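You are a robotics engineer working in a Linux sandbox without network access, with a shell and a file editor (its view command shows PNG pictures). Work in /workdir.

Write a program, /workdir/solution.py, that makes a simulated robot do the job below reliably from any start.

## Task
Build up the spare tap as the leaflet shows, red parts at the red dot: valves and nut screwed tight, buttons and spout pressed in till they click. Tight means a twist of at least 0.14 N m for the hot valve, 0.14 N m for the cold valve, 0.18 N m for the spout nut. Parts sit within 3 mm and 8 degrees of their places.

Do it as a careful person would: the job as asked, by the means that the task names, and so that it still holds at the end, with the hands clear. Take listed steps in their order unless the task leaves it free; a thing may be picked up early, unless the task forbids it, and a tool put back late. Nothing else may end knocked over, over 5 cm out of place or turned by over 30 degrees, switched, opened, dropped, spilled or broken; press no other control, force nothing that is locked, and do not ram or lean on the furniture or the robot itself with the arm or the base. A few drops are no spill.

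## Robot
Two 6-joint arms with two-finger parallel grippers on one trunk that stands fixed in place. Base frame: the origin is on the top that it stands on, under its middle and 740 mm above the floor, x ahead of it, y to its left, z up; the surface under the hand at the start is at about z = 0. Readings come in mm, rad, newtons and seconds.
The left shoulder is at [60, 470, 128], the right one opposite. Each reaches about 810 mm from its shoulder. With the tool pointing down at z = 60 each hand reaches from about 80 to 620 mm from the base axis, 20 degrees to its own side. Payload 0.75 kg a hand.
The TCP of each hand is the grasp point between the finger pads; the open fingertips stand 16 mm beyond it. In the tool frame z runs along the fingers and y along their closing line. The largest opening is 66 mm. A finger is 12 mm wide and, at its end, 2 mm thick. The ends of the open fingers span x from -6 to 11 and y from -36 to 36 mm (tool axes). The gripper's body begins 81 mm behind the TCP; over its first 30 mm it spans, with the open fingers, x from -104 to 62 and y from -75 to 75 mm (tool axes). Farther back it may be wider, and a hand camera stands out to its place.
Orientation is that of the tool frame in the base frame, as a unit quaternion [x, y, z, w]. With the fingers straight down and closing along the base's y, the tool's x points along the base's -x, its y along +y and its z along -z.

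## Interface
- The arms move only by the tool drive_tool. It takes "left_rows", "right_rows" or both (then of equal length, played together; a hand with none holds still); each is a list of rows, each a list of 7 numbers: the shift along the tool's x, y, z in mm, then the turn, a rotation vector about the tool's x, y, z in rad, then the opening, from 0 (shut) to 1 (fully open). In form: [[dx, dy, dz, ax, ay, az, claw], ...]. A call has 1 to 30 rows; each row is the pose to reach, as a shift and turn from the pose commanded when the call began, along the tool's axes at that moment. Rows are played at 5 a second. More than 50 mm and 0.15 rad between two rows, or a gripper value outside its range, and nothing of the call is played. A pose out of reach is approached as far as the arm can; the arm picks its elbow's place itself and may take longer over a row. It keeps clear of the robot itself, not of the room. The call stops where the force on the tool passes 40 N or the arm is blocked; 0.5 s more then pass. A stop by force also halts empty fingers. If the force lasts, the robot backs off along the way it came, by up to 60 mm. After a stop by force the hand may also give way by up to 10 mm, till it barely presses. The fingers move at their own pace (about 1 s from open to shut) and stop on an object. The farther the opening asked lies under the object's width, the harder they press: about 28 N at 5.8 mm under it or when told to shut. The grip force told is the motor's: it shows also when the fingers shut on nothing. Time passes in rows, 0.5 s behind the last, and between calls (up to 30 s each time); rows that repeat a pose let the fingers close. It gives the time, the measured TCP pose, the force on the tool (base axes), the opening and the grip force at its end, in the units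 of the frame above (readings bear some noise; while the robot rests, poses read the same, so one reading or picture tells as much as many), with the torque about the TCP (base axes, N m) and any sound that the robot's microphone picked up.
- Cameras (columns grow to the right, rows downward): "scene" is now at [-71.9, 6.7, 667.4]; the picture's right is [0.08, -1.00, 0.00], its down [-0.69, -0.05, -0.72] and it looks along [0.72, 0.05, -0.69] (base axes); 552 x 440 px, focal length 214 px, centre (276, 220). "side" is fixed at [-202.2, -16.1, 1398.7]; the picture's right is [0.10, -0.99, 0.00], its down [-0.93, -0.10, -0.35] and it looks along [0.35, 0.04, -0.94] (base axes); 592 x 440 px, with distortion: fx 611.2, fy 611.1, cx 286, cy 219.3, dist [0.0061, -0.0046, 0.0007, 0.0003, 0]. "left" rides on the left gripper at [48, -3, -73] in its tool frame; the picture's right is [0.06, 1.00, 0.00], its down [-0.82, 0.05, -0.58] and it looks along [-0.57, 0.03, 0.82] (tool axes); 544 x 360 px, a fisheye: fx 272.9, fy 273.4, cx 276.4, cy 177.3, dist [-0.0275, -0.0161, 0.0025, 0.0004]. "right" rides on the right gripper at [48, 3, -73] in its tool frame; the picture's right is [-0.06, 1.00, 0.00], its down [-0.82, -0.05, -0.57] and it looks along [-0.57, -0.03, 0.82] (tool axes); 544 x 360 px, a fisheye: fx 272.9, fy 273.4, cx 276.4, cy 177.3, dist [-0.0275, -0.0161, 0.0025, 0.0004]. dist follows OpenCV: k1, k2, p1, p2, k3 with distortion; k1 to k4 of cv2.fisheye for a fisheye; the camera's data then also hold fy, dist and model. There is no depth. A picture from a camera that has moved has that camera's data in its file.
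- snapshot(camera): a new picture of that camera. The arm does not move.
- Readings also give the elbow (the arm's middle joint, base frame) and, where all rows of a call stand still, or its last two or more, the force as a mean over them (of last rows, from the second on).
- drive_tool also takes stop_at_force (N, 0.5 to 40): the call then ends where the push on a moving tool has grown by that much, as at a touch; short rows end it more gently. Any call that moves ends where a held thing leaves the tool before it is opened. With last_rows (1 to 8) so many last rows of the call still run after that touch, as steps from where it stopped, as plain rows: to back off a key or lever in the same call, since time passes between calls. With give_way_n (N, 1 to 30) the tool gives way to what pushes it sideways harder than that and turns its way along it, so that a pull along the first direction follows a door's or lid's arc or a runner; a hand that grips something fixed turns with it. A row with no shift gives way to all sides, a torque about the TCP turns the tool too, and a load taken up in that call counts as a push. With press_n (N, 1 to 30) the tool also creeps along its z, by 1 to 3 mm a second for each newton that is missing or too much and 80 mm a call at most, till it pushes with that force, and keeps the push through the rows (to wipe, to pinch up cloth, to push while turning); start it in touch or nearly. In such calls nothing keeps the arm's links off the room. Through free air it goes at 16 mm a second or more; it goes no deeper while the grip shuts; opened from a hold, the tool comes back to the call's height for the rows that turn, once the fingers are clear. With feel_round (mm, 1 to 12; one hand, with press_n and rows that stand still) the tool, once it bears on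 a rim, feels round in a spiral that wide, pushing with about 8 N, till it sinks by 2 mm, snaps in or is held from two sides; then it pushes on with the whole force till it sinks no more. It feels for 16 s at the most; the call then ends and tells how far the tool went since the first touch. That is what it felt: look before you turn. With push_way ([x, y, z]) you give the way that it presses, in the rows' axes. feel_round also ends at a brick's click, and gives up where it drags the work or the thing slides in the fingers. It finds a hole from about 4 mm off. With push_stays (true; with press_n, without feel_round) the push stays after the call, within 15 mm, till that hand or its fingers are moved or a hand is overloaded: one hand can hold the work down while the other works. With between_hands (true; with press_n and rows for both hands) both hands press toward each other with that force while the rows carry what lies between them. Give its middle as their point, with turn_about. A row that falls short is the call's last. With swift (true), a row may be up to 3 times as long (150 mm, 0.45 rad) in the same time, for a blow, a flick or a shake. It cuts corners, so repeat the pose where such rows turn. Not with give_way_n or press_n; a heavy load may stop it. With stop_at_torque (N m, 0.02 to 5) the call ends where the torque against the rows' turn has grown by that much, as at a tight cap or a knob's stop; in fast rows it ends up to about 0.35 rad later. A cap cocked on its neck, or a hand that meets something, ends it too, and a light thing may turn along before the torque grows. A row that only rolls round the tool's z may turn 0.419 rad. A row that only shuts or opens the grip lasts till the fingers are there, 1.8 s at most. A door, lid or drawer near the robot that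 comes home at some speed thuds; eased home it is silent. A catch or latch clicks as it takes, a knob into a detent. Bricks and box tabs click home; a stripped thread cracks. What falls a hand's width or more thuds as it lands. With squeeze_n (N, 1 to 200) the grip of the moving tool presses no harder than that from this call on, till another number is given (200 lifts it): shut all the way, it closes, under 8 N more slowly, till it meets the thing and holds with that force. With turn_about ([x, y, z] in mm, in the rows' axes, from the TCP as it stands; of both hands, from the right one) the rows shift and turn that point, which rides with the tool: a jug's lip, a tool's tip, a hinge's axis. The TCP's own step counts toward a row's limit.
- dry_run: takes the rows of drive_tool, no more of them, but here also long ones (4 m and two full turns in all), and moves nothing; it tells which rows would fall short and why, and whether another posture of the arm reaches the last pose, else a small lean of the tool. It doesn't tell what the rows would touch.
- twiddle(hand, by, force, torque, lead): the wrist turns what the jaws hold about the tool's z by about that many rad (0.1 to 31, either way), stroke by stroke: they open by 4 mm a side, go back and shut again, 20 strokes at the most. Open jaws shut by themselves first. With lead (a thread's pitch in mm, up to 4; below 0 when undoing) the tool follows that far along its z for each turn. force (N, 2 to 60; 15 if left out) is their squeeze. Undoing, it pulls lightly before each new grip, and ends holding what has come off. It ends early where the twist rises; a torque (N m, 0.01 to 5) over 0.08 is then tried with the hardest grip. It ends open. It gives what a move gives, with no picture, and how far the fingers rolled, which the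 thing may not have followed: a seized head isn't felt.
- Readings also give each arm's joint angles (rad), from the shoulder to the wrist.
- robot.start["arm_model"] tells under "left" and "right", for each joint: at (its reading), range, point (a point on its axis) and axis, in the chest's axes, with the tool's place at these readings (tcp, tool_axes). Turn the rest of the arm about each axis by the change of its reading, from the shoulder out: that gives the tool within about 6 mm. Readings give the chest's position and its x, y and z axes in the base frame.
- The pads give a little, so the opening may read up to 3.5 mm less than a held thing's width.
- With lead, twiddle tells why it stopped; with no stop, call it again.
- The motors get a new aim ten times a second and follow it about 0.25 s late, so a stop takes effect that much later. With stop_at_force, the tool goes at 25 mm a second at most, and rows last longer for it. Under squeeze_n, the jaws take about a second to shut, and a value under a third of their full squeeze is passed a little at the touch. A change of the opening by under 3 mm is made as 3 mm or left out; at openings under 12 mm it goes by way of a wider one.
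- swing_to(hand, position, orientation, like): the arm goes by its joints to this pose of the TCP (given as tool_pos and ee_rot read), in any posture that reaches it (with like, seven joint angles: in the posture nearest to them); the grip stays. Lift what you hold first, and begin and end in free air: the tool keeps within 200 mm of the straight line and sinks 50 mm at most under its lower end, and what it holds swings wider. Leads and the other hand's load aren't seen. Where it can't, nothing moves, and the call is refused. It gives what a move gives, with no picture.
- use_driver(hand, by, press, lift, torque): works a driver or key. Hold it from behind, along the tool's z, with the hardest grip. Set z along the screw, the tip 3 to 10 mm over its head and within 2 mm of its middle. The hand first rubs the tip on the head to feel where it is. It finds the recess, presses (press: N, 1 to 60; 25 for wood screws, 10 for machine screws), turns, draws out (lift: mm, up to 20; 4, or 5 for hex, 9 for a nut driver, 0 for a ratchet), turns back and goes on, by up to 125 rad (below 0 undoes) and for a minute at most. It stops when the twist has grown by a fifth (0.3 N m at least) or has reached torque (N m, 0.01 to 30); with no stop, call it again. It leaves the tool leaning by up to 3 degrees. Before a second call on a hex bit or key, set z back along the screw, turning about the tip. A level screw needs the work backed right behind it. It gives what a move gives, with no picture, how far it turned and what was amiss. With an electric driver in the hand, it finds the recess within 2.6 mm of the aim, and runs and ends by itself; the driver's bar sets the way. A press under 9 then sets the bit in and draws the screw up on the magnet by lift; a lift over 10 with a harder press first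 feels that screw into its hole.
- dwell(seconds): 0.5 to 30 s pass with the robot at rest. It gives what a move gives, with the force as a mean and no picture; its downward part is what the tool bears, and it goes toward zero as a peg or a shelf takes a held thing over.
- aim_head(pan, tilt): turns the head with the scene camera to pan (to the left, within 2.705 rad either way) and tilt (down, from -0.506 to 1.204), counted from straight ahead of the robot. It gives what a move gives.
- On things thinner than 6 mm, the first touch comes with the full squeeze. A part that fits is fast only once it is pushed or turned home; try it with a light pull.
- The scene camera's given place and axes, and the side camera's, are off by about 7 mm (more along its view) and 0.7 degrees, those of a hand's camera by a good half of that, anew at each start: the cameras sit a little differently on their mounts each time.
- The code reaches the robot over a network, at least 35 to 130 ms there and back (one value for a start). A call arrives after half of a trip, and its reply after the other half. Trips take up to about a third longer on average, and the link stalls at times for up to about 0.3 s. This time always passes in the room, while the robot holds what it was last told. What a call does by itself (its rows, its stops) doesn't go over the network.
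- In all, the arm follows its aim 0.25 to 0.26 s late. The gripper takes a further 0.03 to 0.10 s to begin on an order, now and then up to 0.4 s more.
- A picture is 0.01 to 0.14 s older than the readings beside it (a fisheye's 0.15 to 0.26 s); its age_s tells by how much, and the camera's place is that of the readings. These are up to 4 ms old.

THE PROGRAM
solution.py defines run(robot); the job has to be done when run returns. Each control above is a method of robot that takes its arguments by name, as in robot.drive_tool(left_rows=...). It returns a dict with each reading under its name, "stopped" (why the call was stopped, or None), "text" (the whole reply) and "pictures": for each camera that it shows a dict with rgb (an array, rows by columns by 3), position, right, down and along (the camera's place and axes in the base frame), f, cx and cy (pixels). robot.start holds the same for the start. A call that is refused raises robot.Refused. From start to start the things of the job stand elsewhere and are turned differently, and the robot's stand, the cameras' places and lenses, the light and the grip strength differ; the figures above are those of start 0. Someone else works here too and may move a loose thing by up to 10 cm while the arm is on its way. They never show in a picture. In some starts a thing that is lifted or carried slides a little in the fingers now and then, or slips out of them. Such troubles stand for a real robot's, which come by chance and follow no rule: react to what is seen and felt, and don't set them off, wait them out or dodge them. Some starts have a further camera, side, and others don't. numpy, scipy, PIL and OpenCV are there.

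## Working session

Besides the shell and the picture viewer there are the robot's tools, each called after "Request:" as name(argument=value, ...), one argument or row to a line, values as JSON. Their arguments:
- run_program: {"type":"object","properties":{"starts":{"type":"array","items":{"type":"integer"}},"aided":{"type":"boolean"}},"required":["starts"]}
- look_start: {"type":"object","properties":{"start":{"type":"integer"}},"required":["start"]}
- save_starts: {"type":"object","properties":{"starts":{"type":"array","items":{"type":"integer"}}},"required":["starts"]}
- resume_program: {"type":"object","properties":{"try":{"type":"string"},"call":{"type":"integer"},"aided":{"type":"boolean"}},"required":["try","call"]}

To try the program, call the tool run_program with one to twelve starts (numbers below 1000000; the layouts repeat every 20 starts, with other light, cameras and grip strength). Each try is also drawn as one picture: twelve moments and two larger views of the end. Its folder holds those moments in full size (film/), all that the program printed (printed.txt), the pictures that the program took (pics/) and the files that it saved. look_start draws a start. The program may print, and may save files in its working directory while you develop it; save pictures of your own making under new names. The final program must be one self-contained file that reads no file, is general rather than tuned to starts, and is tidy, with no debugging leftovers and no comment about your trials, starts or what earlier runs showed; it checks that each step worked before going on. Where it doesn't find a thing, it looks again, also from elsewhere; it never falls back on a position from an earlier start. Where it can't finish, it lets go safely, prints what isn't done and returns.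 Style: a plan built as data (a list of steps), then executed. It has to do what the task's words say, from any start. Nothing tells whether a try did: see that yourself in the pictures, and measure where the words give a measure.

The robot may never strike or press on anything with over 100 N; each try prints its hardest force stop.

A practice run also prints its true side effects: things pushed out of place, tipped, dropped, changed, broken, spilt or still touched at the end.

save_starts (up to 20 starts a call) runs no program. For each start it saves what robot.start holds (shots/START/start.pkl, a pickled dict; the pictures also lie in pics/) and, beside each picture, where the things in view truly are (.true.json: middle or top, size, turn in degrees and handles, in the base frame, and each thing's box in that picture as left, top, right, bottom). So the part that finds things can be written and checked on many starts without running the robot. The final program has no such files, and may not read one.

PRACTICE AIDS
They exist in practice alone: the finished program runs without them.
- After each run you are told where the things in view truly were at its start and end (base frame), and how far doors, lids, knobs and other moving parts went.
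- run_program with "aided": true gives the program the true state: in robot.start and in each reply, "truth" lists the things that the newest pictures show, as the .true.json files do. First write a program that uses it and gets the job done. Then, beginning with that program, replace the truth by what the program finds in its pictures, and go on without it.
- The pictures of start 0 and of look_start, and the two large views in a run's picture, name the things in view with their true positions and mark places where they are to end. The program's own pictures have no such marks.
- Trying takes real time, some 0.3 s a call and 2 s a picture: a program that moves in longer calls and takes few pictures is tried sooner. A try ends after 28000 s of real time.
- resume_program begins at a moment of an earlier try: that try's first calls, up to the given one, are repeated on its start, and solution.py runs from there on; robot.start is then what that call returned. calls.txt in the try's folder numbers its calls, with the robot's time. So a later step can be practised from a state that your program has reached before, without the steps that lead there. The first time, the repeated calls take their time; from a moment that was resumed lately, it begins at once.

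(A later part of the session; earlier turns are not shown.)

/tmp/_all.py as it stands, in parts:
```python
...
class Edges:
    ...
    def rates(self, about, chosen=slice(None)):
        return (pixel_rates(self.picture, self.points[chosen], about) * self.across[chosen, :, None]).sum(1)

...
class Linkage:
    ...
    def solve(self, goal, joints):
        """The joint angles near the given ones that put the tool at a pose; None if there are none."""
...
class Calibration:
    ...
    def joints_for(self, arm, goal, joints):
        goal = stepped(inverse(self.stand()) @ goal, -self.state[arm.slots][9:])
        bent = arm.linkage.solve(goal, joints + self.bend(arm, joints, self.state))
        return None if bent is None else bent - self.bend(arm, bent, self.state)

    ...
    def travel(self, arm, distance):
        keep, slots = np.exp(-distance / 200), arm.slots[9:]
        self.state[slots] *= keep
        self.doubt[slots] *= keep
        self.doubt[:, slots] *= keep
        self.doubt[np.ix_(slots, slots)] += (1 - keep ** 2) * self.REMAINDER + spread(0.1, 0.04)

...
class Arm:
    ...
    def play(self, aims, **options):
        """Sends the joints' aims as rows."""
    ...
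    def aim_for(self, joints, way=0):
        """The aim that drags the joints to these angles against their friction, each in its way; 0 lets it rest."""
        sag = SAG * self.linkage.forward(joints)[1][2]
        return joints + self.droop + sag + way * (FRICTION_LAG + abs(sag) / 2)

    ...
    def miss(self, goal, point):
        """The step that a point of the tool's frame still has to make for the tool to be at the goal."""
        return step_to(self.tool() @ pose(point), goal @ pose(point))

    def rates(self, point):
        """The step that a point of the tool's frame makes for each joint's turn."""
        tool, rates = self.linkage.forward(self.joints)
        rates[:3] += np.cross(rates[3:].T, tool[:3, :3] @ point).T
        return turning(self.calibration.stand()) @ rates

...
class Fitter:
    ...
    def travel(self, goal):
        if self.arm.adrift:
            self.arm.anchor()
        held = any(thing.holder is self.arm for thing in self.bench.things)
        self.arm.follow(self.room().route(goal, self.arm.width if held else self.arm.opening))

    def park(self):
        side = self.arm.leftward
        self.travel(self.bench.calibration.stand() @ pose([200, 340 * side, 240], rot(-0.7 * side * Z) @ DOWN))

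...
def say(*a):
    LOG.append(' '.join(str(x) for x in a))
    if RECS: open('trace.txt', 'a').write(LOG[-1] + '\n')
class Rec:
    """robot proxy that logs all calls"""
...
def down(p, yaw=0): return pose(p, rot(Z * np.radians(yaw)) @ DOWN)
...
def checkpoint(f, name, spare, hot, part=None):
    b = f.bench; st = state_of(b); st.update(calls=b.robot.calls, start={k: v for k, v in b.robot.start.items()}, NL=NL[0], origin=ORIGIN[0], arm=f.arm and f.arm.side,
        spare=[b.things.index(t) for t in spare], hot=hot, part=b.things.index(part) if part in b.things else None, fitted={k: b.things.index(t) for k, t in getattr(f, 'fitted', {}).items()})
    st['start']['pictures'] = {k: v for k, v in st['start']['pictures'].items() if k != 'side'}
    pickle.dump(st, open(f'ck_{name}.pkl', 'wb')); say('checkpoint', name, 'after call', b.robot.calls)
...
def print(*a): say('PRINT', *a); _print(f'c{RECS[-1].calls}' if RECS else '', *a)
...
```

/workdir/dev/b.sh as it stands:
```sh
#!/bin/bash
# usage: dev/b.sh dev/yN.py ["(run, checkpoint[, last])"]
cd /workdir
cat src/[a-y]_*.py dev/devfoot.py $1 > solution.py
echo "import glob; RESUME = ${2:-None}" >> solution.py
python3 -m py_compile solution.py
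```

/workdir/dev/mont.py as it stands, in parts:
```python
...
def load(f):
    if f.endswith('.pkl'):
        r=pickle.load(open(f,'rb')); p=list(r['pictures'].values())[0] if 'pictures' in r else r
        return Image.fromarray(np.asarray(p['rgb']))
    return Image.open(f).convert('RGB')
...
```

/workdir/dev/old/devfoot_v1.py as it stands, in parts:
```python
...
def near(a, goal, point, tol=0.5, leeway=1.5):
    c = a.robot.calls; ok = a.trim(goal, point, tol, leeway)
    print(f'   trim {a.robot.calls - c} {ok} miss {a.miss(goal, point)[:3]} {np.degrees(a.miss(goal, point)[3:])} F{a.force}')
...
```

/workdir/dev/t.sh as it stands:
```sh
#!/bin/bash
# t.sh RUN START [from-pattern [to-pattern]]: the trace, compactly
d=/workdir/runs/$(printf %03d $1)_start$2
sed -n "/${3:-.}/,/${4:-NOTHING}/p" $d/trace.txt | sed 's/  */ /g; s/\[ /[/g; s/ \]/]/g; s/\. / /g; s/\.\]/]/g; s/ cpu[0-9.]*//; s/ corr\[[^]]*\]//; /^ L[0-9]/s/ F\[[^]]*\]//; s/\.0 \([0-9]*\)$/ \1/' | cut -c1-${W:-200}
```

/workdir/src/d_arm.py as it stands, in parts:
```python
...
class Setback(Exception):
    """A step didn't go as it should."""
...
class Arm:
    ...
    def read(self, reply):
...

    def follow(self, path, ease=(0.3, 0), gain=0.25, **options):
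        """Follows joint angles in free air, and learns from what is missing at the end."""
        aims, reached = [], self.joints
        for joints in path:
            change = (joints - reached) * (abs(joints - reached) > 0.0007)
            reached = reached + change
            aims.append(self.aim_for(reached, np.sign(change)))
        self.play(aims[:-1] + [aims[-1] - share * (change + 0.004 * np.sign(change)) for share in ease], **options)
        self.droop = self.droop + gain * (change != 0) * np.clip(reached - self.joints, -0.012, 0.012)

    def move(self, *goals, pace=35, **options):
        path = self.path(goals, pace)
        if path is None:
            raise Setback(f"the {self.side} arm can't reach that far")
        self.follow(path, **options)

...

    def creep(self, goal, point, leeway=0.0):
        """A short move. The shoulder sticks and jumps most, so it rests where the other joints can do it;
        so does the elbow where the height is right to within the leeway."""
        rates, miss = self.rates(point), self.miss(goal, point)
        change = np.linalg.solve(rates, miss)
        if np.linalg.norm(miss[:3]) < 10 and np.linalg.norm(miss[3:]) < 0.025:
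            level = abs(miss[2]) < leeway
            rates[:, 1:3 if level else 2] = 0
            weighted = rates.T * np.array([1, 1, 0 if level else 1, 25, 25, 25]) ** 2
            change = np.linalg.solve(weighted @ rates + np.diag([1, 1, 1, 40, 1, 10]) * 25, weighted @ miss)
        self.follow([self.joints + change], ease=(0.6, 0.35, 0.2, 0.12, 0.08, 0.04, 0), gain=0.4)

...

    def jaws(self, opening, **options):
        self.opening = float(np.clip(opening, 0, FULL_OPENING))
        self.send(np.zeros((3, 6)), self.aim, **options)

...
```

```bash
cd /workdir && cat > dev/x23.py <<'EOF'
def experiment(robot):
    f = Fitter(Rec(robot)); b = f.bench; rng = np.random.default_rng(0); out = []
    checkpoint(f, 0, [], 1)
    a = b.arms['right']; o = b.arms['left']; f.arm = o; f.park(); f.arm = a; P = np.array([2.4, 0, 12])
    for spot, yaw in (([10, -75, 130], 30), ([-90, -100, 70], -100)):
        g = down(spot, yaw); f.travel(g)
        for name, th, prof, lift in (('nod1', 0.015, (1, 1, 0, 0), 0), ('nod2', 0.03, (1, 1, 0.4, 0, 0), 0), ('nod3', 0.04, (1, 1, 0, 0), 0), ('nod4', 0.06, (1, 1, 0.6, 0.3, 0.1, 0, 0), 0), ('lift', 0.03, (1, 1, 0.4, 0, 0), 8)):
            ms = []
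            for k in range(7):
                g = down(np.array(spot) + rng.normal(size=3) * 1.5, yaw)
                t = b.calibration.joints_for(a, g, a.joints); R = a.rates(P)
                d = np.linalg.solve(R, np.r_[0, 0, -lift, th * (R[3:, 4] + R[3:, 3])])
                if k == 0: say(1000 * d)
                a.play([a.aim_for(t - s * d, np.sign(d) * (-1 if s == 1 else 1)) for s in prof])
                ms.append(a.miss(g, P) * [1, 1, 1, 1e3, 1e3, 1e3])
            say(name, np.mean(ms, 0), np.std(ms, 0, ddof=1).round(2).tolist())
EOF
dev/b.sh dev/x23.py
```

```text
(no output)
```

Request:
run_program(
  starts=[1,11],
  aided=true,
)

```text
start 1: the program ran to its end; ended at 123 s after 75 calls; force stops 0; side effects: none; picture: runs/056_start1/film.png
truly, at the start (base frame, mm): valve jumper middle [223.0, 140.0, 42.0], turned -90.0 degrees; fibre washer middle [223.0, 80.0, 35.0], turned -90.0 degrees; valve shroud middle [368.0, 145.0, 41.0], turned -90.0 degrees; cross head middle [338.0, 240.0, 33.0], turned -110.0 degrees; valve jumper middle [223.0, -180.0, 42.0], turned -90.0 degrees; fibre washer middle [223.0, -120.0, 35.0], turned -90.0 degrees; valve shroud middle [368.0, -185.0, 41.0], turned -90.0 degrees; cross head middle [338.0, -280.0, 33.0], turned -70.0 degrees; spout seal middle [223.0, 15.0, 36.0], turned -90.0 degrees; hot valve middle [298.0, 155.0, 60.0], turned -90.0 degrees; index button middle [253.0, 225.0, 30.0], turned -90.0 degrees; cold valve middle [298.0, -195.0, 60.0], turned -90.0 degrees; index button middle [253.0, -265.0, 30.0], turned -90.0 degrees; spout nut middle [223.0, -55.0, 33.0], turned -90.0 degrees; swan neck spout middle [425.0, -205.0, 117.0], turned 180.0 degrees;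 mixer body middle [350.0, -20.0, 56.0], turned -90.0 degrees
truly, at the end (base frame, mm): valve jumper middle [223.0, 140.0, 42.0], turned -90.0 degrees; fibre washer middle [223.0, 80.0, 35.0], turned -90.0 degrees; valve shroud middle [368.0, 145.0, 41.0], turned -90.0 degrees; cross head middle [338.0, 240.0, 33.0], turned -110.0 degrees; valve jumper middle [223.0, -180.0, 42.0], turned -90.0 degrees; fibre washer middle [223.0, -120.0, 35.0], turned -90.0 degrees; valve shroud middle [368.0, -185.0, 41.0], turned -90.0 degrees; cross head middle [338.0, -280.0, 33.0], turned -70.0 degrees; spout seal middle [223.0, 15.0, 36.0], turned -90.0 degrees; hot valve middle [298.0, 155.0, 60.0], turned -90.0 degrees; index button middle [253.0, 225.0, 30.0], turned -90.0 degrees; cold valve middle [298.0, -195.0, 60.0], turned -90.0 degrees; index button middle [253.0, -265.0, 30.0], turned -90.0 degrees; spout nut middle [223.0, -55.0, 33.0], turned -90.0 degrees; swan neck spout middle [425.0, -205.0, 117.0], turned 180.0 degrees; mixer board middle [313.0, -20.0, 30.0], turned -90.0 degrees
c75 wall 83 cpu 3

start 11: the program ran to its end; ended at 126 s after 75 calls; force stops 0; side effects: none; picture: runs/056_start11/film.png
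truly, at the start (base frame, mm): valve jumper middle [273.0, 190.0, 42.0], turned -90.0 degrees; fibre washer middle [273.0, 130.0, 35.0], turned -90.0 degrees; valve shroud middle [418.0, 195.0, 41.0], turned -90.0 degrees; cross head middle [388.0, 290.0, 33.0], turned -110.0 degrees; valve jumper middle [273.0, -130.0, 42.0], turned -90.0 degrees; fibre washer middle [273.0, -70.0, 35.0], turned -90.0 degrees; valve shroud middle [418.0, -135.0, 41.0], turned -90.0 degrees; cross head middle [388.0, -230.0, 33.0], turned -70.0 degrees; spout seal middle [273.0, 65.0, 36.0], turned -90.0 degrees; hot valve middle [348.0, 205.0, 60.0], turned -90.0 degrees; index button middle [303.0, 275.0, 30.0], turned -90.0 degrees; cold valve middle [348.0, -145.0, 60.0], turned -90.0 degrees; index button middle [303.0, -215.0, 30.0], turned -90.0 degrees; spout nut middle [273.0, -5.0, 33.0], turned -90.0 degrees; swan neck spout middle [475.0, -155.0, 117.0], turned 180.0 degrees; mixer body middle [400.0, 30.0, 56.0], turned -90.0 degrees
truly, at the end (base frame, mm): valve jumper middle [273.0, 190.0, 42.0], turned -90.0 degrees; fibre washer middle [273.0, 130.0, 35.0], turned -90.0 degrees; valve shroud middle [418.0, 195.0, 41.0], turned -90.0 degrees; cross head middle [388.0, 290.0, 33.0], turned -110.0 degrees; valve jumper middle [273.0, -130.0, 42.0], turned -90.0 degrees; fibre washer middle [273.0, -70.0, 35.0], turned -90.0 degrees; valve shroud middle [418.0, -135.0, 41.0], turned -90.0 degrees; cross head middle [388.0, -230.0, 33.0], turned -70.0 degrees; spout seal middle [273.0, 65.0, 36.0], turned -90.0 degrees; hot valve middle [348.0, 205.0, 60.0], turned -90.0 degrees; index button middle [303.0, 275.0, 30.0], turned -90.0 degrees; cold valve middle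 [348.0, -145.0, 60.0], turned -90.0 degrees; index button middle [303.0, -215.0, 30.0], turned -90.0 degrees; spout nut middle [273.0, -5.0, 33.0], turned -90.0 degrees; swan neck spout middle [475.0, -155.0, 117.0], turned 180.0 degrees; mixer board middle [363.0, 30.0, 30.0], turned -90.0 degrees
c75 wall 84 cpu 3
```

```bash
cd /workdir && dev/t.sh 56 1; dev/t.sh 56 11
```

```text
checkpoint 0 after call 0
 travel l c2 to[-102.9 360.2 216.1] yaw-41 miss[-0.6 2 -3] elbow2.03
 travel r c4 to[10 -75 130] yaw30 miss[-2.3 -0.8 1.1] elbow1.34
[-6.9 11.3 -17.2 15 20.9 -6.9]
nod1 [0.3 0.2 -0.3 -0.5 -0.3 -1] [0.89, 0.4, 0.44, 2.53, 1.53, 2.08]
[-13.8 22.6 -34.4 30 41.8 -13.8]
nod2 [0.4 -0 0.2 0.7 1.8 1.9] [0.68, 0.54, 0.6, 1.69, 2.14, 1.84]
[-18.5 30.1 -45.6 40 55.5 -18.6]
nod3 [0.2 0 0.8 -1.9 0.5 1.6] [0.72, 0.87, 0.73, 1.53, 2.13, 1.52]
[-27.9 45.1 -68.1 60 83 -27.9]
nod4 [0.2 -0.2 0.3 -1.3 2.8 -0.7] [0.27, 0.43, 0.39, 2.17, 2.59, 2.66]
[-13.9 26.2 -12.6 30.1 16.5 -14]
lift [0 0.3 -0.5 -1 0.5 -0.3] [0.52, 0.44, 0.47, 1.49, 3.16, 1.88]
 travel r c40 to[-90 -100 70] yaw-100 miss[0.2 0.8 -1] elbow1.82
[-7.6 9.5 -13.3 15 18.8 -7.6]
nod1 [0.4 0 0.1 -0.8 1.6 0.2] [0.46, 0.4, 0.29, 1.18, 2.13, 2.18]
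[-15.1 18.9 -26.6 30.1 37.7 -15.1]
nod2 [0.1 0.5 -0.2 0.5 1.9 -1.6] [0.4, 0.41, 0.4, 2.28, 3.35, 1.59]
[-20 25.2 -35.6 40.1 50.3 -20.1]
nod3 [0.5 0.3 -1 -1.3 1.9 1.1] [0.77, 0.27, 0.43, 1.22, 3.12, 1.38]
[-30.1 37.8 -53.2 60 75.5 -30.1]
nod4 [-0.2 -0.2 0.1 -2.2 1.6 -0.8] [0.36, 0.57, 0.48, 1.55, 3.71, 2.3]
[-15 29.4 -12.4 30 12.9 -14.9]
lift [0.3 0.3 -0.8 0.4 1.1 0.4] [0.27, 0.75, 0.69, 2.3, 2.11, 2.08]
PRINT wall 83 3
checkpoint 0 after call 0
 travel l c2 to[-163.1 303.4 220.5] yaw-40 miss[-1 2.4 -1.4] elbow2.03
 travel r c4 to[10 -75 130] yaw30 miss[0.3 0.2 -5.1] elbow0.82
[-6 17.8 -31.6 15.1 28.8 -6]
nod1 [0.6 0.8 -0.8 -1.4 1.4 1.9] [0.71, 0.73, 0.63, 0.73, 1.91, 2.22]
[-11.9 36.1 -64.3 30.1 58.2 -12]
nod2 [0 0.8 -0.7 -3.2 2.4 1.4] [0.8, 0.27, 0.83, 1.08, 1.15, 2.74]
[-15.9 47.3 -84 40.1 76.6 -16]
nod3 [-1 1.2 -0.5 0.9 1.5 2.4] [1.02, 0.84, 0.71, 1.7, 2.46, 1.52]
[-23.9 69.6 -122.8 60 113.1 -24.1]
nod4 [0.2 -0 -0.4 -3.4 1.2 0.8] [0.78, 0.66, 0.62, 1.19, 1.72, 1.03]
[-12 31.7 -29.5 30.1 27.7 -12]
lift [-0.5 1.3 -1 -2.4 2.7 2.7] [0.37, 0.67, 0.73, 1.54, 2.49, 1.03]
 travel r c40 to[-90 -100 70] yaw-100 miss[-0.2 0.2 -1.9] elbow1.47
[-6.6 10.3 -16.7 15 21.3 -6.6]
nod1 [-0.4 0 -0.8 -1.6 0.4 -0.4] [0.64, 0.69, 0.77, 2.41, 1.11, 3.59]
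[-13.1 20.6 -33.3 30 42.7 -13.2]
nod2 [0.1 0.3 -0.5 0.9 -1.2 -0] [0.61, 0.77, 0.72, 1.44, 1.91, 1.94]
[-17.4 27.4 -44.4 40 57 -17.5]
nod3 [-0.4 -0.3 0 -1.2 -0 -0.6] [0.93, 0.7, 0.77, 3.21, 1.8, 2.72]
[-26.2 41.2 -66.7 60.1 85.4 -26.3]
nod4 [0.5 -0.5 -0.3 0.4 -0.6 -0.4] [0.37, 0.31, 0.54, 2.38, 1.81, 2.3]
[-13.2 28.9 -18.8 30 19.9 -13.2]
lift [0.3 0.5 -0.7 0.1 1.1 1.2] [0.91, 0.94, 0.74, 2.01, 1.89, 1.51]
PRINT wall 84 3
```

```bash
cd /workdir && python3 - <<'EOF'
p='src/d_arm.py'; s=open(p).read()
old=s[s.index('    def follow(self'):s.index('    def move(self, *goals')]
new='''    def follow(self, path, ease=(0.3, 0.1, 0, 0)):
        """Follows joint angles in free air, and learns from what is missing at the end."""
        aims, reached = [], self.joints
        for joints in path:
            change = (joints - reached) * (abs(joints - reached) > 0.0007)
            reached = reached + change
            aims.append(self.aim_for(reached, np.sign(change)))
        self.play(aims[:-1] + [aims[-1] - share * change for share in ease])
        if np.linalg.norm(self.force) < 7:
            self.droop = 0.9 * self.droop + 0.25 * (change != 0) * np.clip(reached - self.joints, -0.01, 0.01)

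'''
s=s.replace(old,new)
s=s.replace('def move(self, *goals, pace=35, **options):','def move(self, *goals, pace=35):').replace('self.follow(path, **options)','self.follow(path)')
old=s[s.index('    def creep(self'):s.index('    def jaws(self')]
new='''    def nod(self, miss, point):
        """Makes up a miss by way of a tilt about the point: joints that slide stop better than joints that stick start."""
        rates = self.rates(point)
        tilt = np.r_[0, 0, 0, 0.04 * (rates[3:, 3] + rates[3:, 4])]
        tilted, goal = (self.joints + np.linalg.solve(rates, step) for step in (miss - tilt, miss))
        self.follow([tilted, goal], ease=(1, 0.6, 0.3, 0.1, 0, 0))

    def creep(self, miss, point):
        """Makes up a small sideways miss. The shoulder and the elbow, which stick and jump most, rest."""
        rates = self.rates(point) * [1, 0, 0, 1, 1, 1]
        weighted = rates.T * np.array([1, 1, 0, 25, 25, 25]) ** 2
        change = np.linalg.solve(weighted @ rates + np.diag([1, 1, 1, 40, 1, 10]) * 25, weighted @ miss)
        self.follow([self.joints + change], ease=(0, 0))

    def trim(self, goal, point, within, leeway):
        """Brings a point of the tool's frame as near to its goal as asked, sideways and in height; later, half as near."""
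        for slack in np.linspace(1, 2, 12):
            miss = self.miss(goal, point)
            level = abs(miss[2]) < slack * leeway and np.linalg.norm(miss[3:]) < 0.025
            if level and np.hypot(*miss[:2]) < slack * within:
                return
            (self.creep if level and np.hypot(*miss[:2]) < 2 else self.nod)(miss, point)
        raise Setback(f"something is in the {self.side} hand's way")

'''
s=s.replace(old,new)
open(p,'w').write(s)
EOF
cat > dev/x23.py <<'EOF'
def experiment(robot):
    f = Fitter(Rec(robot)); b = f.bench; rng = np.random.default_rng(0); out = []
    checkpoint(f, 0, [], 1)
    a = b.arms['right']; o = b.arms['left']; f.arm = o; f.park(); f.arm = a; P = np.array([2.4, 0, 12]); G = [0]; ms = []
    for n in ('nod', 'creep'):
        def w(s, m, p, fn=getattr(Arm, n), n=n): fn(s, m, p); ms.append(n[0] + str(s.miss(G[0], P)[:3]))
        setattr(Arm, n, w)
    for spot, yaw in (([10, -75, 130], 30), ([-90, -100, 70], -100), ([10, 0, 100], 20)):
        g = down(spot, yaw); f.travel(g)
        for k in range(7):
            G[0] = g = down(np.array(spot) + rng.normal(size=3) * 1.5, yaw); ms.clear()
            a.trim(g, P, 0.5, 0.7); say(*ms)
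        say(1000 * a.droop)
EOF
dev/b.sh dev/x23.py
```

```text
(no output)
```

Request:
run_program(
  starts=[1,11],
  aided=true,
)

```text
start 1: the program ran to its end; ended at 106 s after 69 calls; force stops 0; side effects: none; picture: runs/057_start1/film.png
truly, at the start (base frame, mm): valve jumper middle [223.0, 140.0, 42.0], turned -90.0 degrees; fibre washer middle [223.0, 80.0, 35.0], turned -90.0 degrees; valve shroud middle [368.0, 145.0, 41.0], turned -90.0 degrees; cross head middle [338.0, 240.0, 33.0], turned -110.0 degrees; valve jumper middle [223.0, -180.0, 42.0], turned -90.0 degrees; fibre washer middle [223.0, -120.0, 35.0], turned -90.0 degrees; valve shroud middle [368.0, -185.0, 41.0], turned -90.0 degrees; cross head middle [338.0, -280.0, 33.0], turned -70.0 degrees; spout seal middle [223.0, 15.0, 36.0], turned -90.0 degrees; hot valve middle [298.0, 155.0, 60.0], turned -90.0 degrees; index button middle [253.0, 225.0, 30.0], turned -90.0 degrees; cold valve middle [298.0, -195.0, 60.0], turned -90.0 degrees; index button middle [253.0, -265.0, 30.0], turned -90.0 degrees; spout nut middle [223.0, -55.0, 33.0], turned -90.0 degrees; swan neck spout middle [425.0, -205.0, 117.0], turned 180.0 degrees; mixer body middle [350.0, -20.0, 56.0], turned -90.0 degrees
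truly, at the end (base frame, mm): valve jumper middle [223.0, 140.0, 42.0], turned -90.0 degrees; fibre washer middle [223.0, 80.0, 35.0], turned -90.0 degrees; valve shroud middle [368.0, 145.0, 41.0], turned -90.0 degrees; cross head middle [338.0, 240.0, 33.0], turned -110.0 degrees; valve jumper middle [223.0, -180.0, 42.0], turned -90.0 degrees; fibre washer middle [223.0, -120.0, 35.0], turned -90.0 degrees; valve shroud middle [368.0, -185.0, 41.0], turned -90.0 degrees; cross head middle [338.0, -280.0, 33.0], turned -70.0 degrees; spout seal middle [223.0, 15.0, 36.0], turned -90.0 degrees; hot valve middle [298.0, 155.0, 60.0], turned -90.0 degrees; index button middle [253.0, 225.0, 30.0], turned -90.0 degrees; cold valve middle [298.0, -195.0, 60.0], turned -90.0 degrees; index button middle [253.0, -265.0, 30.0], turned -90.0 degrees; spout nut middle [223.0, -55.0, 33.0], turned -90.0 degrees; swan neck spout middle [425.0, -205.0, 117.0], turned 180.0 degrees; mixer body middle [350.0, -20.0, 56.0], turned -90.0 degrees
c69 wall 70 cpu 3

start 11: the program ran to its end; ended at 66 s after 38 calls; force stops 0; side effects: none; picture: runs/057_start11/film.png
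truly, at the start (base frame, mm): valve jumper middle [273.0, 190.0, 42.0], turned -90.0 degrees; fibre washer middle [273.0, 130.0, 35.0], turned -90.0 degrees; valve shroud middle [418.0, 195.0, 41.0], turned -90.0 degrees; cross head middle [388.0, 290.0, 33.0], turned -110.0 degrees; valve jumper middle [273.0, -130.0, 42.0], turned -90.0 degrees; fibre washer middle [273.0, -70.0, 35.0], turned -90.0 degrees; valve shroud middle [418.0, -135.0, 41.0], turned -90.0 degrees; cross head middle [388.0, -230.0, 33.0], turned -70.0 degrees; spout seal middle [273.0, 65.0, 36.0], turned -90.0 degrees; hot valve middle [348.0, 205.0, 60.0], turned -90.0 degrees; index button middle [303.0, 275.0, 30.0], turned -90.0 degrees; cold valve middle [348.0, -145.0, 60.0], turned -90.0 degrees; index button middle [303.0, -215.0, 30.0], turned -90.0 degrees; spout nut middle [273.0, -5.0, 33.0], turned -90.0 degrees; swan neck spout middle [475.0, -155.0, 117.0], turned 180.0 degrees; mixer body middle [400.0, 30.0, 56.0], turned -90.0 degrees
truly, at the end (base frame, mm): valve jumper middle [273.0, 190.0, 42.0], turned -90.0 degrees; fibre washer middle [273.0, 130.0, 35.0], turned -90.0 degrees; valve shroud middle [418.0, 195.0, 41.0], turned -90.0 degrees; cross head middle [388.0, 290.0, 33.0], turned -110.0 degrees; valve jumper middle [273.0, -130.0, 42.0], turned -90.0 degrees; fibre washer middle [273.0, -70.0, 35.0], turned -90.0 degrees; valve shroud middle [418.0, -135.0, 41.0], turned -90.0 degrees; cross head middle [388.0, -230.0, 33.0], turned -70.0 degrees; spout seal middle [273.0, 65.0, 36.0], turned -90.0 degrees; hot valve middle [348.0, 205.0, 60.0], turned -90.0 degrees; index button middle [303.0, 275.0, 30.0], turned -90.0 degrees; cold valve middle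 [348.0, -145.0, 60.0], turned -90.0 degrees; index button middle [303.0, -215.0, 30.0], turned -90.0 degrees; spout nut middle [273.0, -5.0, 33.0], turned -90.0 degrees; swan neck spout middle [475.0, -155.0, 117.0], turned 180.0 degrees; mixer board middle [363.0, 30.0, 30.0], turned -90.0 degrees
c38 
  File "solution.py", line 1736, in g
    r = f(self, *a, **k); say(f'    {name}', show(self, r, *a, **k)); return r
  File "solution.py", line 1264, in travel
    self.arm.follow(self.room().route(goal, self.arm.width if held else self.arm.opening))
                    
  File "solution.py", line 1101, in route
    raise Setback(f"the {arm.side} hand finds no free way")
<run_path>.Setback: the right hand finds no free way

c38 wall 47 cpu 4
```

```bash
cd /workdir && (dev/t.sh 57 1; dev/t.sh 57 11) | grep -v trim
```

```text
checkpoint 0 after call 0
 travel l c2 to[-102.9 360.2 216.1] yaw-41 miss[-1.1 2.4 -2.7] elbow2.03
 travel r c4 to[10 -75 130] yaw30 miss[-0.7 -1.3 0.7] elbow1.34
n[-0.9 0.4 -0] c[-0.3 1 -0] c[-0.6 0.6 -0] c[-0.5 0.3 0.2]
c[-0.7 -0 0.1] c[0.1 0.5 -0.2]
n[1.4 -0.4 -0] c[-0.7 0.2 0.1] c[0.1 0.2 0.2]
n[0.8 -0.9 0.4] c[1.2 -0.2 0.5] c[0 0.2 0.6]
n[-0.6 -0 0.5] c[-0 0.6 0.4] c[-0.5 0.1 0.4]
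n[-0.1 -0.7 -0.5] c[0.4 -0.1 -0.6]
n[-0 -0.4 -0.2]
[-0.6 0.1 -0.1 0.6 -0.9 -0.3]
 travel r c23 to[-90 -100 70] yaw-100 miss[0.2 -0.1 -1.8] elbow1.82
n[0.3 -0.1 -0.3]
n[-0.7 -0.3 0.8] n[-0.1 0.7 -0.4] c[-1.1 -0.6 -0.5] c[-0.6 0.7 -0.3] c[-0.5 -0.4 -1.2] n[0.6 0.4 0.9]
n[0.9 -0.3 0.6] c[0.7 0 0.4] c[-0.7 0.3 0.2] c[0.1 0.4 0.1]
c[0.4 0.7 -0.5] c[0.3 0.5 -0.5]
n[0.1 0.1 -1] n[0.3 -0.2 -1] n[-0.4 -1 -0.2] c[-0.1 -0.5 -0.3]
n[0.6 -0.2 -0.5] c[0.7 -0 -0.5] c[0.6 -0.8 -0.5] c[0.6 -0.7 -0.5] c[0.7 -0.7 -0.5] c[0.7 -0.7 -0.5] c[0.7 -0.7 -0.5] c[-0.3 -0.3 -0.5]
n[-0.4 1.1 -0.2] c[-0.6 0.1 -0.2] c[-0.2 -0.1 -0.2]
[-1.2 0.8 -0.4 0.8 2.4 -1.3]
 travel r c52 to[10 0 100] yaw20 miss[-0.2 2 -2.1] elbow1.04
n[0.2 -0.4 -0.1]
n[0.4 -0.3 -1.5] n[0.4 0.4 -0.4]
n[-0.2 -0.4 0.2]
n[0.5 -0.2 -0]
c[0 -0.3 -1.7] n[0.9 0.3 0.7] c[-1.2 -1.2 -0.2] c[-0.4 0.4 -0.2]
n[-0.3 -0.5 -0.1] c[0.4 0.7 -0.3] c[-0.3 -1.2 -1.4] n[-0.2 0.6 0.1]
n[-0.6 0 0.7] c[0.2 1 0.7] c[-0.5 -0.6 0.6] c[-0 0 0.5]
[-0.4 0.9 -1.7 1.2 1.1 -0.1]
PRINT wall 70 3
checkpoint 0 after call 0
 travel l c2 to[-163.1 303.4 220.5] yaw-40 miss[-0.3 1.8 -1.6] elbow2.03
 travel r c4 to[10 -75 130] yaw30 miss[0.2 1.8 -5.5] elbow0.82
n[0.2 0.6 -0.9] n[-0.3 0.4 -0.7]
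n[0.7 0.7 0.2] c[-0.3 0.1 -0.6]
n[0.5 0.3 0.4] c[-0.4 -0.4 -0.6]
n[-0.3 0 0.2]
n[-0.1 -0.1 -0.7]
n[-1.2 0.3 -0.3] c[-0 1.7 -0.3] c[-0.6 -0.6 -1.1] n[0.2 0.1 -0.8]
n[0.6 0.1 0.4] c[0.4 0.3 0]
[0.5 4.6 -5.8 0.2 2 -0.4]
 travel r c19 to[-90 -100 70] yaw-100 miss[-0.7 -1.4 0.3] elbow1.47
n[0.2 -0.4 -0.7]
n[0.2 -0.5 1.1] n[0.4 -0.9 0.1] c[-0.6 1 -0.3] c[-0.4 -0.4 -0.6]
n[-1.1 -0.9 -0.5] c[-0 -0.1 -0.5]
n[0.1 -0.8 0.5] c[-0.3 -0.3 0.5]
n[0.4 -0.3 -0.9] n[-0 0.2 0.6]
n[-0.8 0 -0.4] c[0.3 1.1 -0.2] c[0.3 0.6 -0.3] c[0.3 0.6 -0.3] c[-1.1 -1.4 0.1] c[-0.3 1.1 0.5] c[-0.3 -0.6 0.7]
n[-0.1 -0.2 0.1]
[0.3 -0.4 0.8 0.3 0.6 0.1]
PRINT 
 File "solution.py", line 1736, in g
 r = f(self, *a, **k); say(f' {name}', show(self, r, *a, **k)); return r
 File "solution.py", line 1264, in travel
 self.arm.follow(self.room().route(goal, self.arm.width if held else self.arm.opening))
 
 File "solution.py", line 1101, in route
 raise Setback(f"the {arm.side} hand finds no free way")
<run_path>.Setback: the right hand finds no free way

PRINT wall 47 4
```

```bash
cd /workdir && grep -l feel_round dev/*.py runs/*/solution.py 2>/dev/null | head; grep -l press_n dev/*.py dev/old/* | head; ls runs/050_start11 | grep -v '^L' | head -40; dev/t.sh 50 11 "STEP 10" "STEP 12" | cut -c1-170
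```

```text
dev/x10.py
runs/027_start0/solution.py
dev/fr0.py
dev/fr1.py
dev/q0.py
dev/stiff.py
dev/x1.py
dev/x10.py
calls.txt
ck_0.pkl
ck_1.pkl
ck_10.pkl
ck_10_1.pkl
ck_10_2.pkl
ck_11.pkl
ck_12.pkl
ck_13.pkl
ck_14.pkl
ck_2.pkl
ck_3.pkl
ck_4.pkl
ck_5.pkl
ck_6.pkl
ck_7.pkl
ck_8.pkl
ck_9.pkl
ck_99.pkl
film.png
log.pkl
printed.txt
solution.py
trace.txt
STEP 10 cross head onto the hot valve
 travel l c432 to[26.2 257 49.8] yaw-64 miss[1.5 0.4 1.4] elbow1.86
 L103 l c433 m0.28 | head m0.22/165 at[24.8 260.2 0.1] tilt[0.1 0] yaw70 true[25 260 -0.1] -110 0
 L104 l c435 m0.24 | head m0.18/195 at[24.8 260.2 0.1] tilt[0.1 -0.1] yaw70 true[25 260 -0.1] -110 0
 trim True c437 miss[0.6 0.7 0.8]
 jaws 0 -> 23.2 grip 29.7
 L105 l c440 m0.35 | head m0.21/165 at[22.1 261 27.5] tilt[1.5 -3] yaw69 hand[4.7 0 18.4] true[24 259 26.9] -111 1
 travel l c441 to[13.5 72.5 150.1] yaw-44 miss[-0.1 1.2 4.3] elbow1.14
 L106 l c442 m0.28 | head m0.17/166 at[10 74.4 127.8] tilt[1 -0.6] yaw89 hand[4.8 -0 18.3] true[12 73 126.9] -90 2
 L107 l c444 m0.30 | head m0.17/165 at[11.8 75.2 117.4] tilt[0.5 -0.4] yaw90 hand[4.8 -0.1 18.4] true[13 74 115.9] -89 2
 peck c445 step[-1.3 -0.1 -5.9] -> [9 75.3 111.6] F[2.7 -5 0.7]
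 peck c446 step[1.5 -0.2 -9.6] -> [10.4 75.1 112] F[-1 0.7 7.5]
 L108 l c447 m0.30 | head m0.16/165 at[10.3 75.2 112.1] tilt[-0.2 0.3] yaw90 hand[4.8 -0.1 18.4] true[12 74 110.9] -89 3
 peck c448 step[0.4 -0.2 0] -> [10.2 75.4 112.4] F[1.4 -1.2 0.9]
 peck c449 step[0.1 0.3 -2.5] -> [10.5 75.2 112.7] F[0.1 -0.3 1.7]
 L109 l c450 m0.30 | head m0.16/164 at[10.5 75.3 112.9] tilt[-0.6 0.9] yaw89 hand[4.8 -0.1 18.3] true[12 74 111.9] -89 3
 peck c451 step[0.2 0.2 -2.1] -> [10.1 75.8 111.3] F[0 -0.4 7]
 L110 l c452 m0.30 | head m0.17/163 at[10.1 75.9 111.3] tilt[-0.3 0.9] yaw89 hand[4.8 -0.2 18.3] true[11 75 109.9] -89 3
 peck c453 step[0 -1.3 0] -> [10.3 75.3 111.7] F[0.2 0.7 5.7]
 peck c454 step[0.2 -0 -0.1] -> [11.2 74.1 116.6] F[-0.8 1.5 12.3]
 L111 l c455 m0.30 | head m0.17/164 at[11.2 74.1 116.8] tilt[-0.3 1] yaw89 hand[4.9 -0.2 18.2] true[12 73 114.9] -88 2
 peck c456 step[-1.3 0.1 0.8] -> [10.4 74.8 112.2] F[0.3 0.5 1.1]
 peck c457 step[-0 -0.6 -2.5] -> [11.5 73.8 116.7] F[-1.5 1.3 14.3]
 L112 l c458 m0.30 | head m0.15/164 at[11.3 73.9 116.8] tilt[-0.2 1.1] yaw89 hand[4.9 -0.2 18.1] true[12 73 114.9] -88 1
 peck c459 step[-0.6 0.8 1.3] -> [9.7 75.1 112.4] F[0 -0.2 0.3]
 L113 l c460 m0.30 | head m0.16/163 at[9.7 75.2 112.4] tilt[0.6 0.6] yaw89 hand[5 -0.2 18.1] true[11 74 110.9] -88 0
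 peck c461 step[0.5 -0.7 -2.9] -> [9.7 74.8 111.7] F[0.1 1.6 5.3]
 peck c462 step[1.1 1.3 -0.4] -> [10.4 75.7 110.9] F[-2 2 12.2]
 L114 l c463 m0.30 | head m0.17/163 at[10.3 75.6 110.9] tilt[0.9 0.5] yaw89 hand[5 -0.2 18.2] true[12 75 109.9] -88 0
 peck c464 step[0.4 -1.4 0.8] -> [11.3 74.6 116] F[-2.7 3.7 13.5]
 L115 l c465 m0.30 | head m0.17/162 at[11.3 74.7 116] tilt[1.1 0.7] yaw89 hand[5 -0.3 18.2] true[12 74 114.9] -88 0
PRINT cross head onto the hot valve: the head doesn't go in
checkpoint 10_1 after call 465
 jaws 0.0 -> 23.2 grip 29.9
 travel l c469 to[12.8 72.7 150.1] yaw-43 miss[0.7 0.3 5.5] elbow1.20
 L116 l c470 m0.29 | head m0.17/163 at[9.4 75.3 126] tilt[1.4 -1.3] yaw89 hand[5.1 -0.3 18.3] true[10 74 124.9] -88 2
 L117 l c472 m0.29 | head m0.17/163 at[9.8 75.3 118.3] tilt[0.7 -0.5] yaw90 hand[5.2 -0.3 18.3] true[11 74 116.9] -87 1
 peck c473 step[0.6 -0.3 -6.8] -> [10.7 75.2 113.2] F[1.8 -3.7 0.5]
 peck c474 step[-0.4 -0.1 -11.2] -> [10.3 75.4 110.5] F[1 -0.3 6.1]
 L118 l c475 m0.30 | head m0.18/163 at[10.2 75.4 110.4] tilt[-0.7 0.6] yaw90 hand[5.2 -0.3 18.4] true[11 75 109.9] -87 3
 peck c476 step[0.3 -0.2 0] -> [11 75 111.4] F[-0.3 0.3 6.8]
 L119 l c477 m0.30 | head m0.18/163 at[10.9 75 111.4] tilt[-0.8 0.8] yaw90 hand[5.2 -0.3 18.4] true[12 74 110.9] -87 3
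 peck c478 step[-0.1 -0.2 0] -> [10.8 74.4 115.5] F[0 1.7 10.6]
 L120 l c479 m0.29 | head m0.18/163 at[10.9 74.3 115.6] tilt[-1 1] yaw90 hand[5.2 -0.3 18.4] true[12 74 114.9] -87 3
 peck c480 step[0.1 0.5 0.4] -> [10.1 74.5 113] F[-0.8 -1 1.2]
 peck c481 step[-0.4 0.2 -2.4] -> [9.1 76.1 109.3] F[1.1 -0.8 0.2]
 peck c482 step[0.9 -0.4 -2.9] -> [10.6 74.7 111.2] F[-1.2 2.2 11.2]
 L121 l c483 m0.30 | head m0.17/163 at[10.4 74.7 111.1] tilt[-1.1 0.9] yaw90 hand[5.2 -0.3 18.5] true[11 74 109.9] -87 3
 peck c484 step[-0.6 -0.5 0.5] -> [10.7 74.5 111.6] F[-0.2 0.6 3.4]
 peck c485 step[0.1 -0 -1.3] -> [10.5 74.6 111.3] F[-1.8 2.1 11.1]
 L122 l c486 m0.29 | head m0.18/163 at[10.5 74.6 111.3] tilt[-0.9 0.9] yaw90 hand[5.2 -0.3 18.5] true[12 74 110.9] -87 3
 peck c487 step[0.3 1.1 0.5] -> [10.4 74.8 110.9] F[-0.4 1.3 10.1]
 L123 l c488 m0.30 | head m0.18/163 at[10.4 74.8 110.8] tilt[-0.8 0.8] yaw90 hand[5.2 -0.3 18.6] true[11 74 109.9] -87 3
 peck c489 step[-1.6 0.5 0.3] -> [8.5 75.7 106.2] F[1.7 -0.9 1.3]
 peck c490 step[2.8 -0.7 -2.4] -> [11 74.9 111.2] F[-2.7 2.8 12]
 L124 l c491 m0.29 | head m0.18/163 at[11.1 75 111.2] tilt[-1 1] yaw90 hand[5.2 -0.3 18.6] true[12 74 110.9] -87 3
 peck c492 step[-1.3 1.1 0.8] -> [10.9 75.3 110.8] F[-2.9 2.1 10.6]
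 L125 l c493 m0.29 | head m0.18/163 at[10.9 75.3 110.8] tilt[-0.9 0.8] yaw90 hand[5.2 -0.3 18.6] true[12 74 109.9] -87 3
PRINT cross head onto the hot valve: the head doesn't go in
checkpoint 10_2 after call 493
 jaws 0 -> 23.2 grip 30.4
 travel l c497 to[13.1 73.2 150.6] yaw-42 miss[1.4 0.2 -0.1] elbow1.24
 L126 l c498 m0.28 | head m0.18/163 at[9.6 75.5 131.7] tilt[0.1 0.3] yaw90 hand[5.2 -0.3 18.5] true[10 74 130.9] -87 1
 L127 l c500 m0.28 | head m0.18/163 at[11.5 74.4 122.8] tilt[0.1 -0.1] yaw89 hand[5.2 -0.3 18.5] true[12 73 121.9] -87 2
 peck c501 step[-0.6 0.7 -11.3] -> [11.1 75.9 111.3] F[0.5 -0.3 1.4]
 peck c502 step[-0.3 -0.8 -9.3] -> [10.8 75.4 102.7] F[-1 1.9 1.3]
 peck c503 step[0.1 -0.3 -11.7] -> [10.8 75.5 93.1] F[-3.6 3.6 13.4]
 L128 l c504 m0.30 | head m0.15/156 at[10.6 75.4 93] tilt[0 -0.3] yaw90 hand[5.2 -0.3 18.6] true[12 74 92.9] -87 2
 L129 l c507 m0.23 | head m0.15/150 at[10.5 75.9 92.7] tilt[0 -0.4] yaw94 true[11 75 91.9] -85 0
checkpoint 11 after call 507
STEP 11 cross head onto the cold valve
 travel l c508 to[-165.5 312.4 216.3] yaw-40 miss[0.7 1.5 -0.5] elbow2.05
 travel r c509 to[27.5 -261.8 49.7] yaw-25 miss[-0.4 1.5 3.2] elbow1.74
 L130 r c510 m0.26 | head m0.24/183 at[24.3 -259.8 -0.1] tilt[0.1 -0] yaw20 true[25 -260 -0.1] -70 0
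 L131 r c512 m0.20 | head m0.17/232 at[24.4 -259.8 -0.1] tilt[0.1 -0] yaw20 true[25 -260 -0.1] -70 0
 trim True c517 miss[-0.3 -0.1 -0.6]
 jaws 0 -> 22.9 grip 29.7
 L132 r c520 m0.34 | head m0.20/182 at[23.1 -259.9 25.2] tilt[1.5 0.1] yaw20 hand[3.3 0.1 21.1] true[24 -260 24.9] -70 1
 travel r c521 to[11.8 -72.4 152.6] yaw44 miss[-0.7 -1.1 5.2] elbow0.72
 L133 r c522 m0.26 | head m0.19/182 at[10.4 -74.1 126.7] tilt[0.5 0.5] yaw89 hand[3.3 0.2 21.2] true[10 -75 125.9] -1 0
 L134 r c524 m0.27 | head m0.17/182 at[10.3 -73.6 114.7] tilt[0.7 0.9] yaw90 hand[3.4 0.2 21.1] true[10 -74 113.9] 0 0
 peck c525 step[-0.7 -1.3 -3.2] -> [10.3 -75.5 111.3] F[3.5 5.7 -0.1]
 peck c526 step[-0.6 0.6 -9.3] -> [9.6 -75.2 103.1] F[3.3 6 1]
 peck c527 step[-0 0.3 -12.1] -> [9.2 -74.8 92.4] F[3.7 5.8 1.5]
 L135 r c528 m0.25 | head m0.15/172 at[9.1 -74.7 92.4] tilt[-0.3 -0.2] yaw89 hand[3.3 0.2 21.3] true[9 -75 91.9] 0 1
 L136 r c531 m0.22 | head m0.15/164 at[9.6 -74.5 91.8] tilt[-0.6 -0.6] yaw91 true[9 -75 91.9] 0 0
checkpoint 12 after call 531
STEP 12 blue button pressed ingrep: dev/old/src_0529: Is a directory
grep: dev/old/src_v1: Is a directory
```

```bash
cd /workdir && dev/t.sh 50 8 "STEP 0" "PRINT" | grep -v "peck\|trim" | cut -c1-220; python3 - <<'EOF'
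import pickle
log=pickle.load(open('/workdir/runs/050_start8/log.pkl','rb'))
for i in range(78,85):
    n,kw,r=log[i]; print(i+1,n,[len(v) for k,v in kw.items() if 'rows' in k],r.get('t'),r.get('left_tool_pos'),r.get('left_grip_width'),r.get('left_gripper_force'),r.get('heard'),r['stopped'])
EOF
```

```text
STEP 0 jumper into the hot port
 travel l c10 to[-89.2 158.1 71.8] yaw-75 miss[-0.7 -0.5 0.1] elbow1.66
 L6 l c11 m0.26 | jumper m0.31/85 at[-89.8 159.8 0] tilt[-0 -0] yaw-0 true[-90 160 0.4] -90 0
 L7 l c13 m0.27 | jumper m0.32/113 at[-90 159.6 0] tilt[-0 -0] yaw-0 true[-90 160 0.4] -90 0
 jaws 0 -> 6.5 grip 28.5
 L8 l c16 m0.30 | jumper m0.35/74 at[-90.7 161 27.6] tilt[0.1 -1.4] yaw0 hand[1.5 0.1 41.2] true[-91 161 28.4] -90 1
 travel l c17 to[10.5 74.1 113.2] yaw-60 miss[-1.2 -0.9 -4.5] elbow0.82
 L9 l c18 m0.30 | jumper m0.29/74 at[13.2 76.8 76.7] tilt[-0.3 0.5] yaw15 hand[1.4 0.2 41.3] true[13 77 76.4] -75 1
 L10 l c20 m0.31 | jumper m0.26/72 at[8.9 74 62.2] tilt[-0.1 0.4] yaw15 hand[1.2 0.2 41.2] true[9 75 62.4] -75 1
 L11 l c24 m0.31 | jumper m0.21/31 at[9.6 75.6 36.1] tilt[0.3 -0.2] yaw15 hand[1.1 0.2 41.4] true[10 76 36.4] -75 1
 L12 l c27 m0.29 | jumper m0.13/59 at[9.7 74.9 36.4] tilt[0.3 -0.1] yaw15 true[10 75 36.4] -75 0
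checkpoint 1 after call 27
STEP 1 jumper into the cold port
 travel l c28 to[-113.1 414.2 214.2] yaw-40 miss[1 -0.7 0.4] elbow2.06
 travel r c29 to[-88.4 -157.3 71.8] yaw60 miss[-0.4 0.8 0.4] elbow2.16
 L13 r c30 m0.24 | jumper m0.31/86 at[-90.2 -159.9 -0] tilt[-0 0] yaw-0 true[-90 -160 0.4] -90 0
 L14 r c32 m0.25 | jumper m0.28/112 at[-90.2 -159.8 -0] tilt[-0 0] yaw-0 true[-90 -160 0.4] -90 0
 jaws 0 -> 6.5 grip 28.9
 L15 r c39 m0.22 | jumper m0.34/77 at[-91.7 -161.7 29.7] tilt[0.4 0.7] yaw0 hand[2.3 -0.1 41.7] true[-91 -162 30.4] -90 1
 travel r c40 to[11.1 -73.5 113.8] yaw45 miss[0.9 0.7 0.6] elbow1.58
 L16 r c41 m0.29 | jumper m0.19/78 at[8.3 -75.5 71.8] tilt[-0.1 -0.4] yaw-15 hand[2 -0 41.5] true[9 -76 71.4] -105 0
 L17 r c43 m0.30 | jumper m0.17/78 at[8.9 -75 62.4] tilt[0.1 -0] yaw-15 hand[2 -0 41.4] true[9 -75 61.4] -105 0
 L18 r c45 m0.28 | jumper m0.21/77 at[11.9 -74 55] tilt[-0.5 0.1] yaw-15 hand[2 -0.2 41.2] true[12 -74 54.4] -106 1
 L19 r c49 m0.30 | jumper m0.08/39 at[10.5 -74.4 36.6] tilt[-0.2 0.3] yaw-15 hand[2 -0.2 41.2] true[11 -74 36.4] -106 0
 L20 r c52 m0.28 | jumper m0.15/61 at[10.3 -74.6 36.7] tilt[0.4 0.5] yaw-15 true[11 -74 36.4] -106 0
checkpoint 2 after call 52
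STEP 2 washer onto the cold port
 travel r c53 to[-88.9 -97.8 55.3] yaw60 miss[-0.5 0.9 -0.6] elbow2.01
 L21 r c54 m0.28 | washer m0.33/134 at[-90.3 -100 10] tilt[0 -0] yaw0 true[-90 -100 9.9] -90 0
 L22 r c56 m0.29 | washer m0.30/173 at[-90.3 -99.9 10] tilt[-0 -0] yaw0 true[-90 -100 9.9] -90 0
 jaws 0 -> 27.9 grip 28.4
 L23 r c59 m0.24 | washer m0.31/150 at[-91.2 -101.3 38.2] tilt[0.3 0.7] yaw-0 hand[1.9 -0.1 15] true[-91 -102 38.9] -90 0
 travel r c60 to[10.9 -73.5 100] yaw45 miss[-0.1 1 2.6] elbow1.62
 L24 r c61 m0.28 | washer m0.26/150 at[9.7 -76 82.1] tilt[-0.4 0.2] yaw-15 hand[1.8 -0.1 15.4] true[10 -76 82.9] -105 0
 L25 r c63 m0.28 | washer m0.22/150 at[10.5 -73.8 71] tilt[0.4 -0.3] yaw-15 hand[1.8 -0.1 15.3] true[11 -74 71.9] -105 1
 L26 r c67 m0.30 | washer m0.25/143 at[9.3 -75.5 58.9] tilt[0 0.2] yaw-15 hand[1.9 -0 15] true[9 -76 59.9] -105 0
 L27 r c69 m0.29 | washer m0.24/145 at[9.6 -75.2 59] tilt[0 0.1] yaw-15 hand[1.9 -0 14.8] true[10 -75 59.9] -105 0
 L28 r c72 m0.28 | washer m0.25/107 at[10.1 -75.2 56] tilt[-0.1 -0] yaw-15 true[10 -76 55.9] -105 0
checkpoint 3 after call 72
STEP 3 washer onto the hot port
 travel r c73 to[-109.4 -266.5 215.6] yaw40 miss[0.1 1.1 -1.6] elbow2.03
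 travel l c74 to[-89.4 97.5 55.3] yaw-75 miss[1.8 0.4 0.5] elbow1.41
 L29 l c75 m0.27 | washer m0.33/135 at[-89.9 99.9 10] tilt[-0 0] yaw0 true[-90 100 9.9] -90 0
 L30 l c77 m0.29 | washer m0.34/175 at[-89.9 99.8 10.1] tilt[-0 0] yaw-0 true[-90 100 9.9] -90 0
 jaws 0 -> 27.3 grip 29.1
 L31 l c82 m0.26 | washer m0.35/145 at[-90.1 100.5 35.2] tilt[0 -0.4] yaw-0 hand[3 0 15.9] true[-90 101 35.9] -90 1
 [83 drive_tool] stopped in row 7 (left hand): the held thing left the tool; the commanded pose is now the measured one
PRINT washer onto the hot port: the left arm stopped: stopped in row 7 (left hand): the held thing left the tool; the commanded pose is now the measured one
79 drive_tool [2] 142.8 [228.2, 29.8, 49.2] 47.7 0.2 None None
80 drive_tool [3] 144.3 [227.5, 29.4, 49.0] 27.3 29.1 None None
81 drive_tool [5] 146.0 [227.7, 29.8, 74.8] 27.3 28.8 None None
82 snapshot [] None None None None None None
83 drive_tool [7] 149.1 [329.8, 7.8, 123.8] 0.0 22.4 None stopped in row 7 (left hand): the held thing left the tool; the commanded pose is now the measured one
84 drive_tool [3] 150.3 [329.9, 7.8, 123.8] 0.0 22.4 None None
85 drive_tool [3] 151.6 [330.1, 6.8, 124.8] 10.1 0.1 None None
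```

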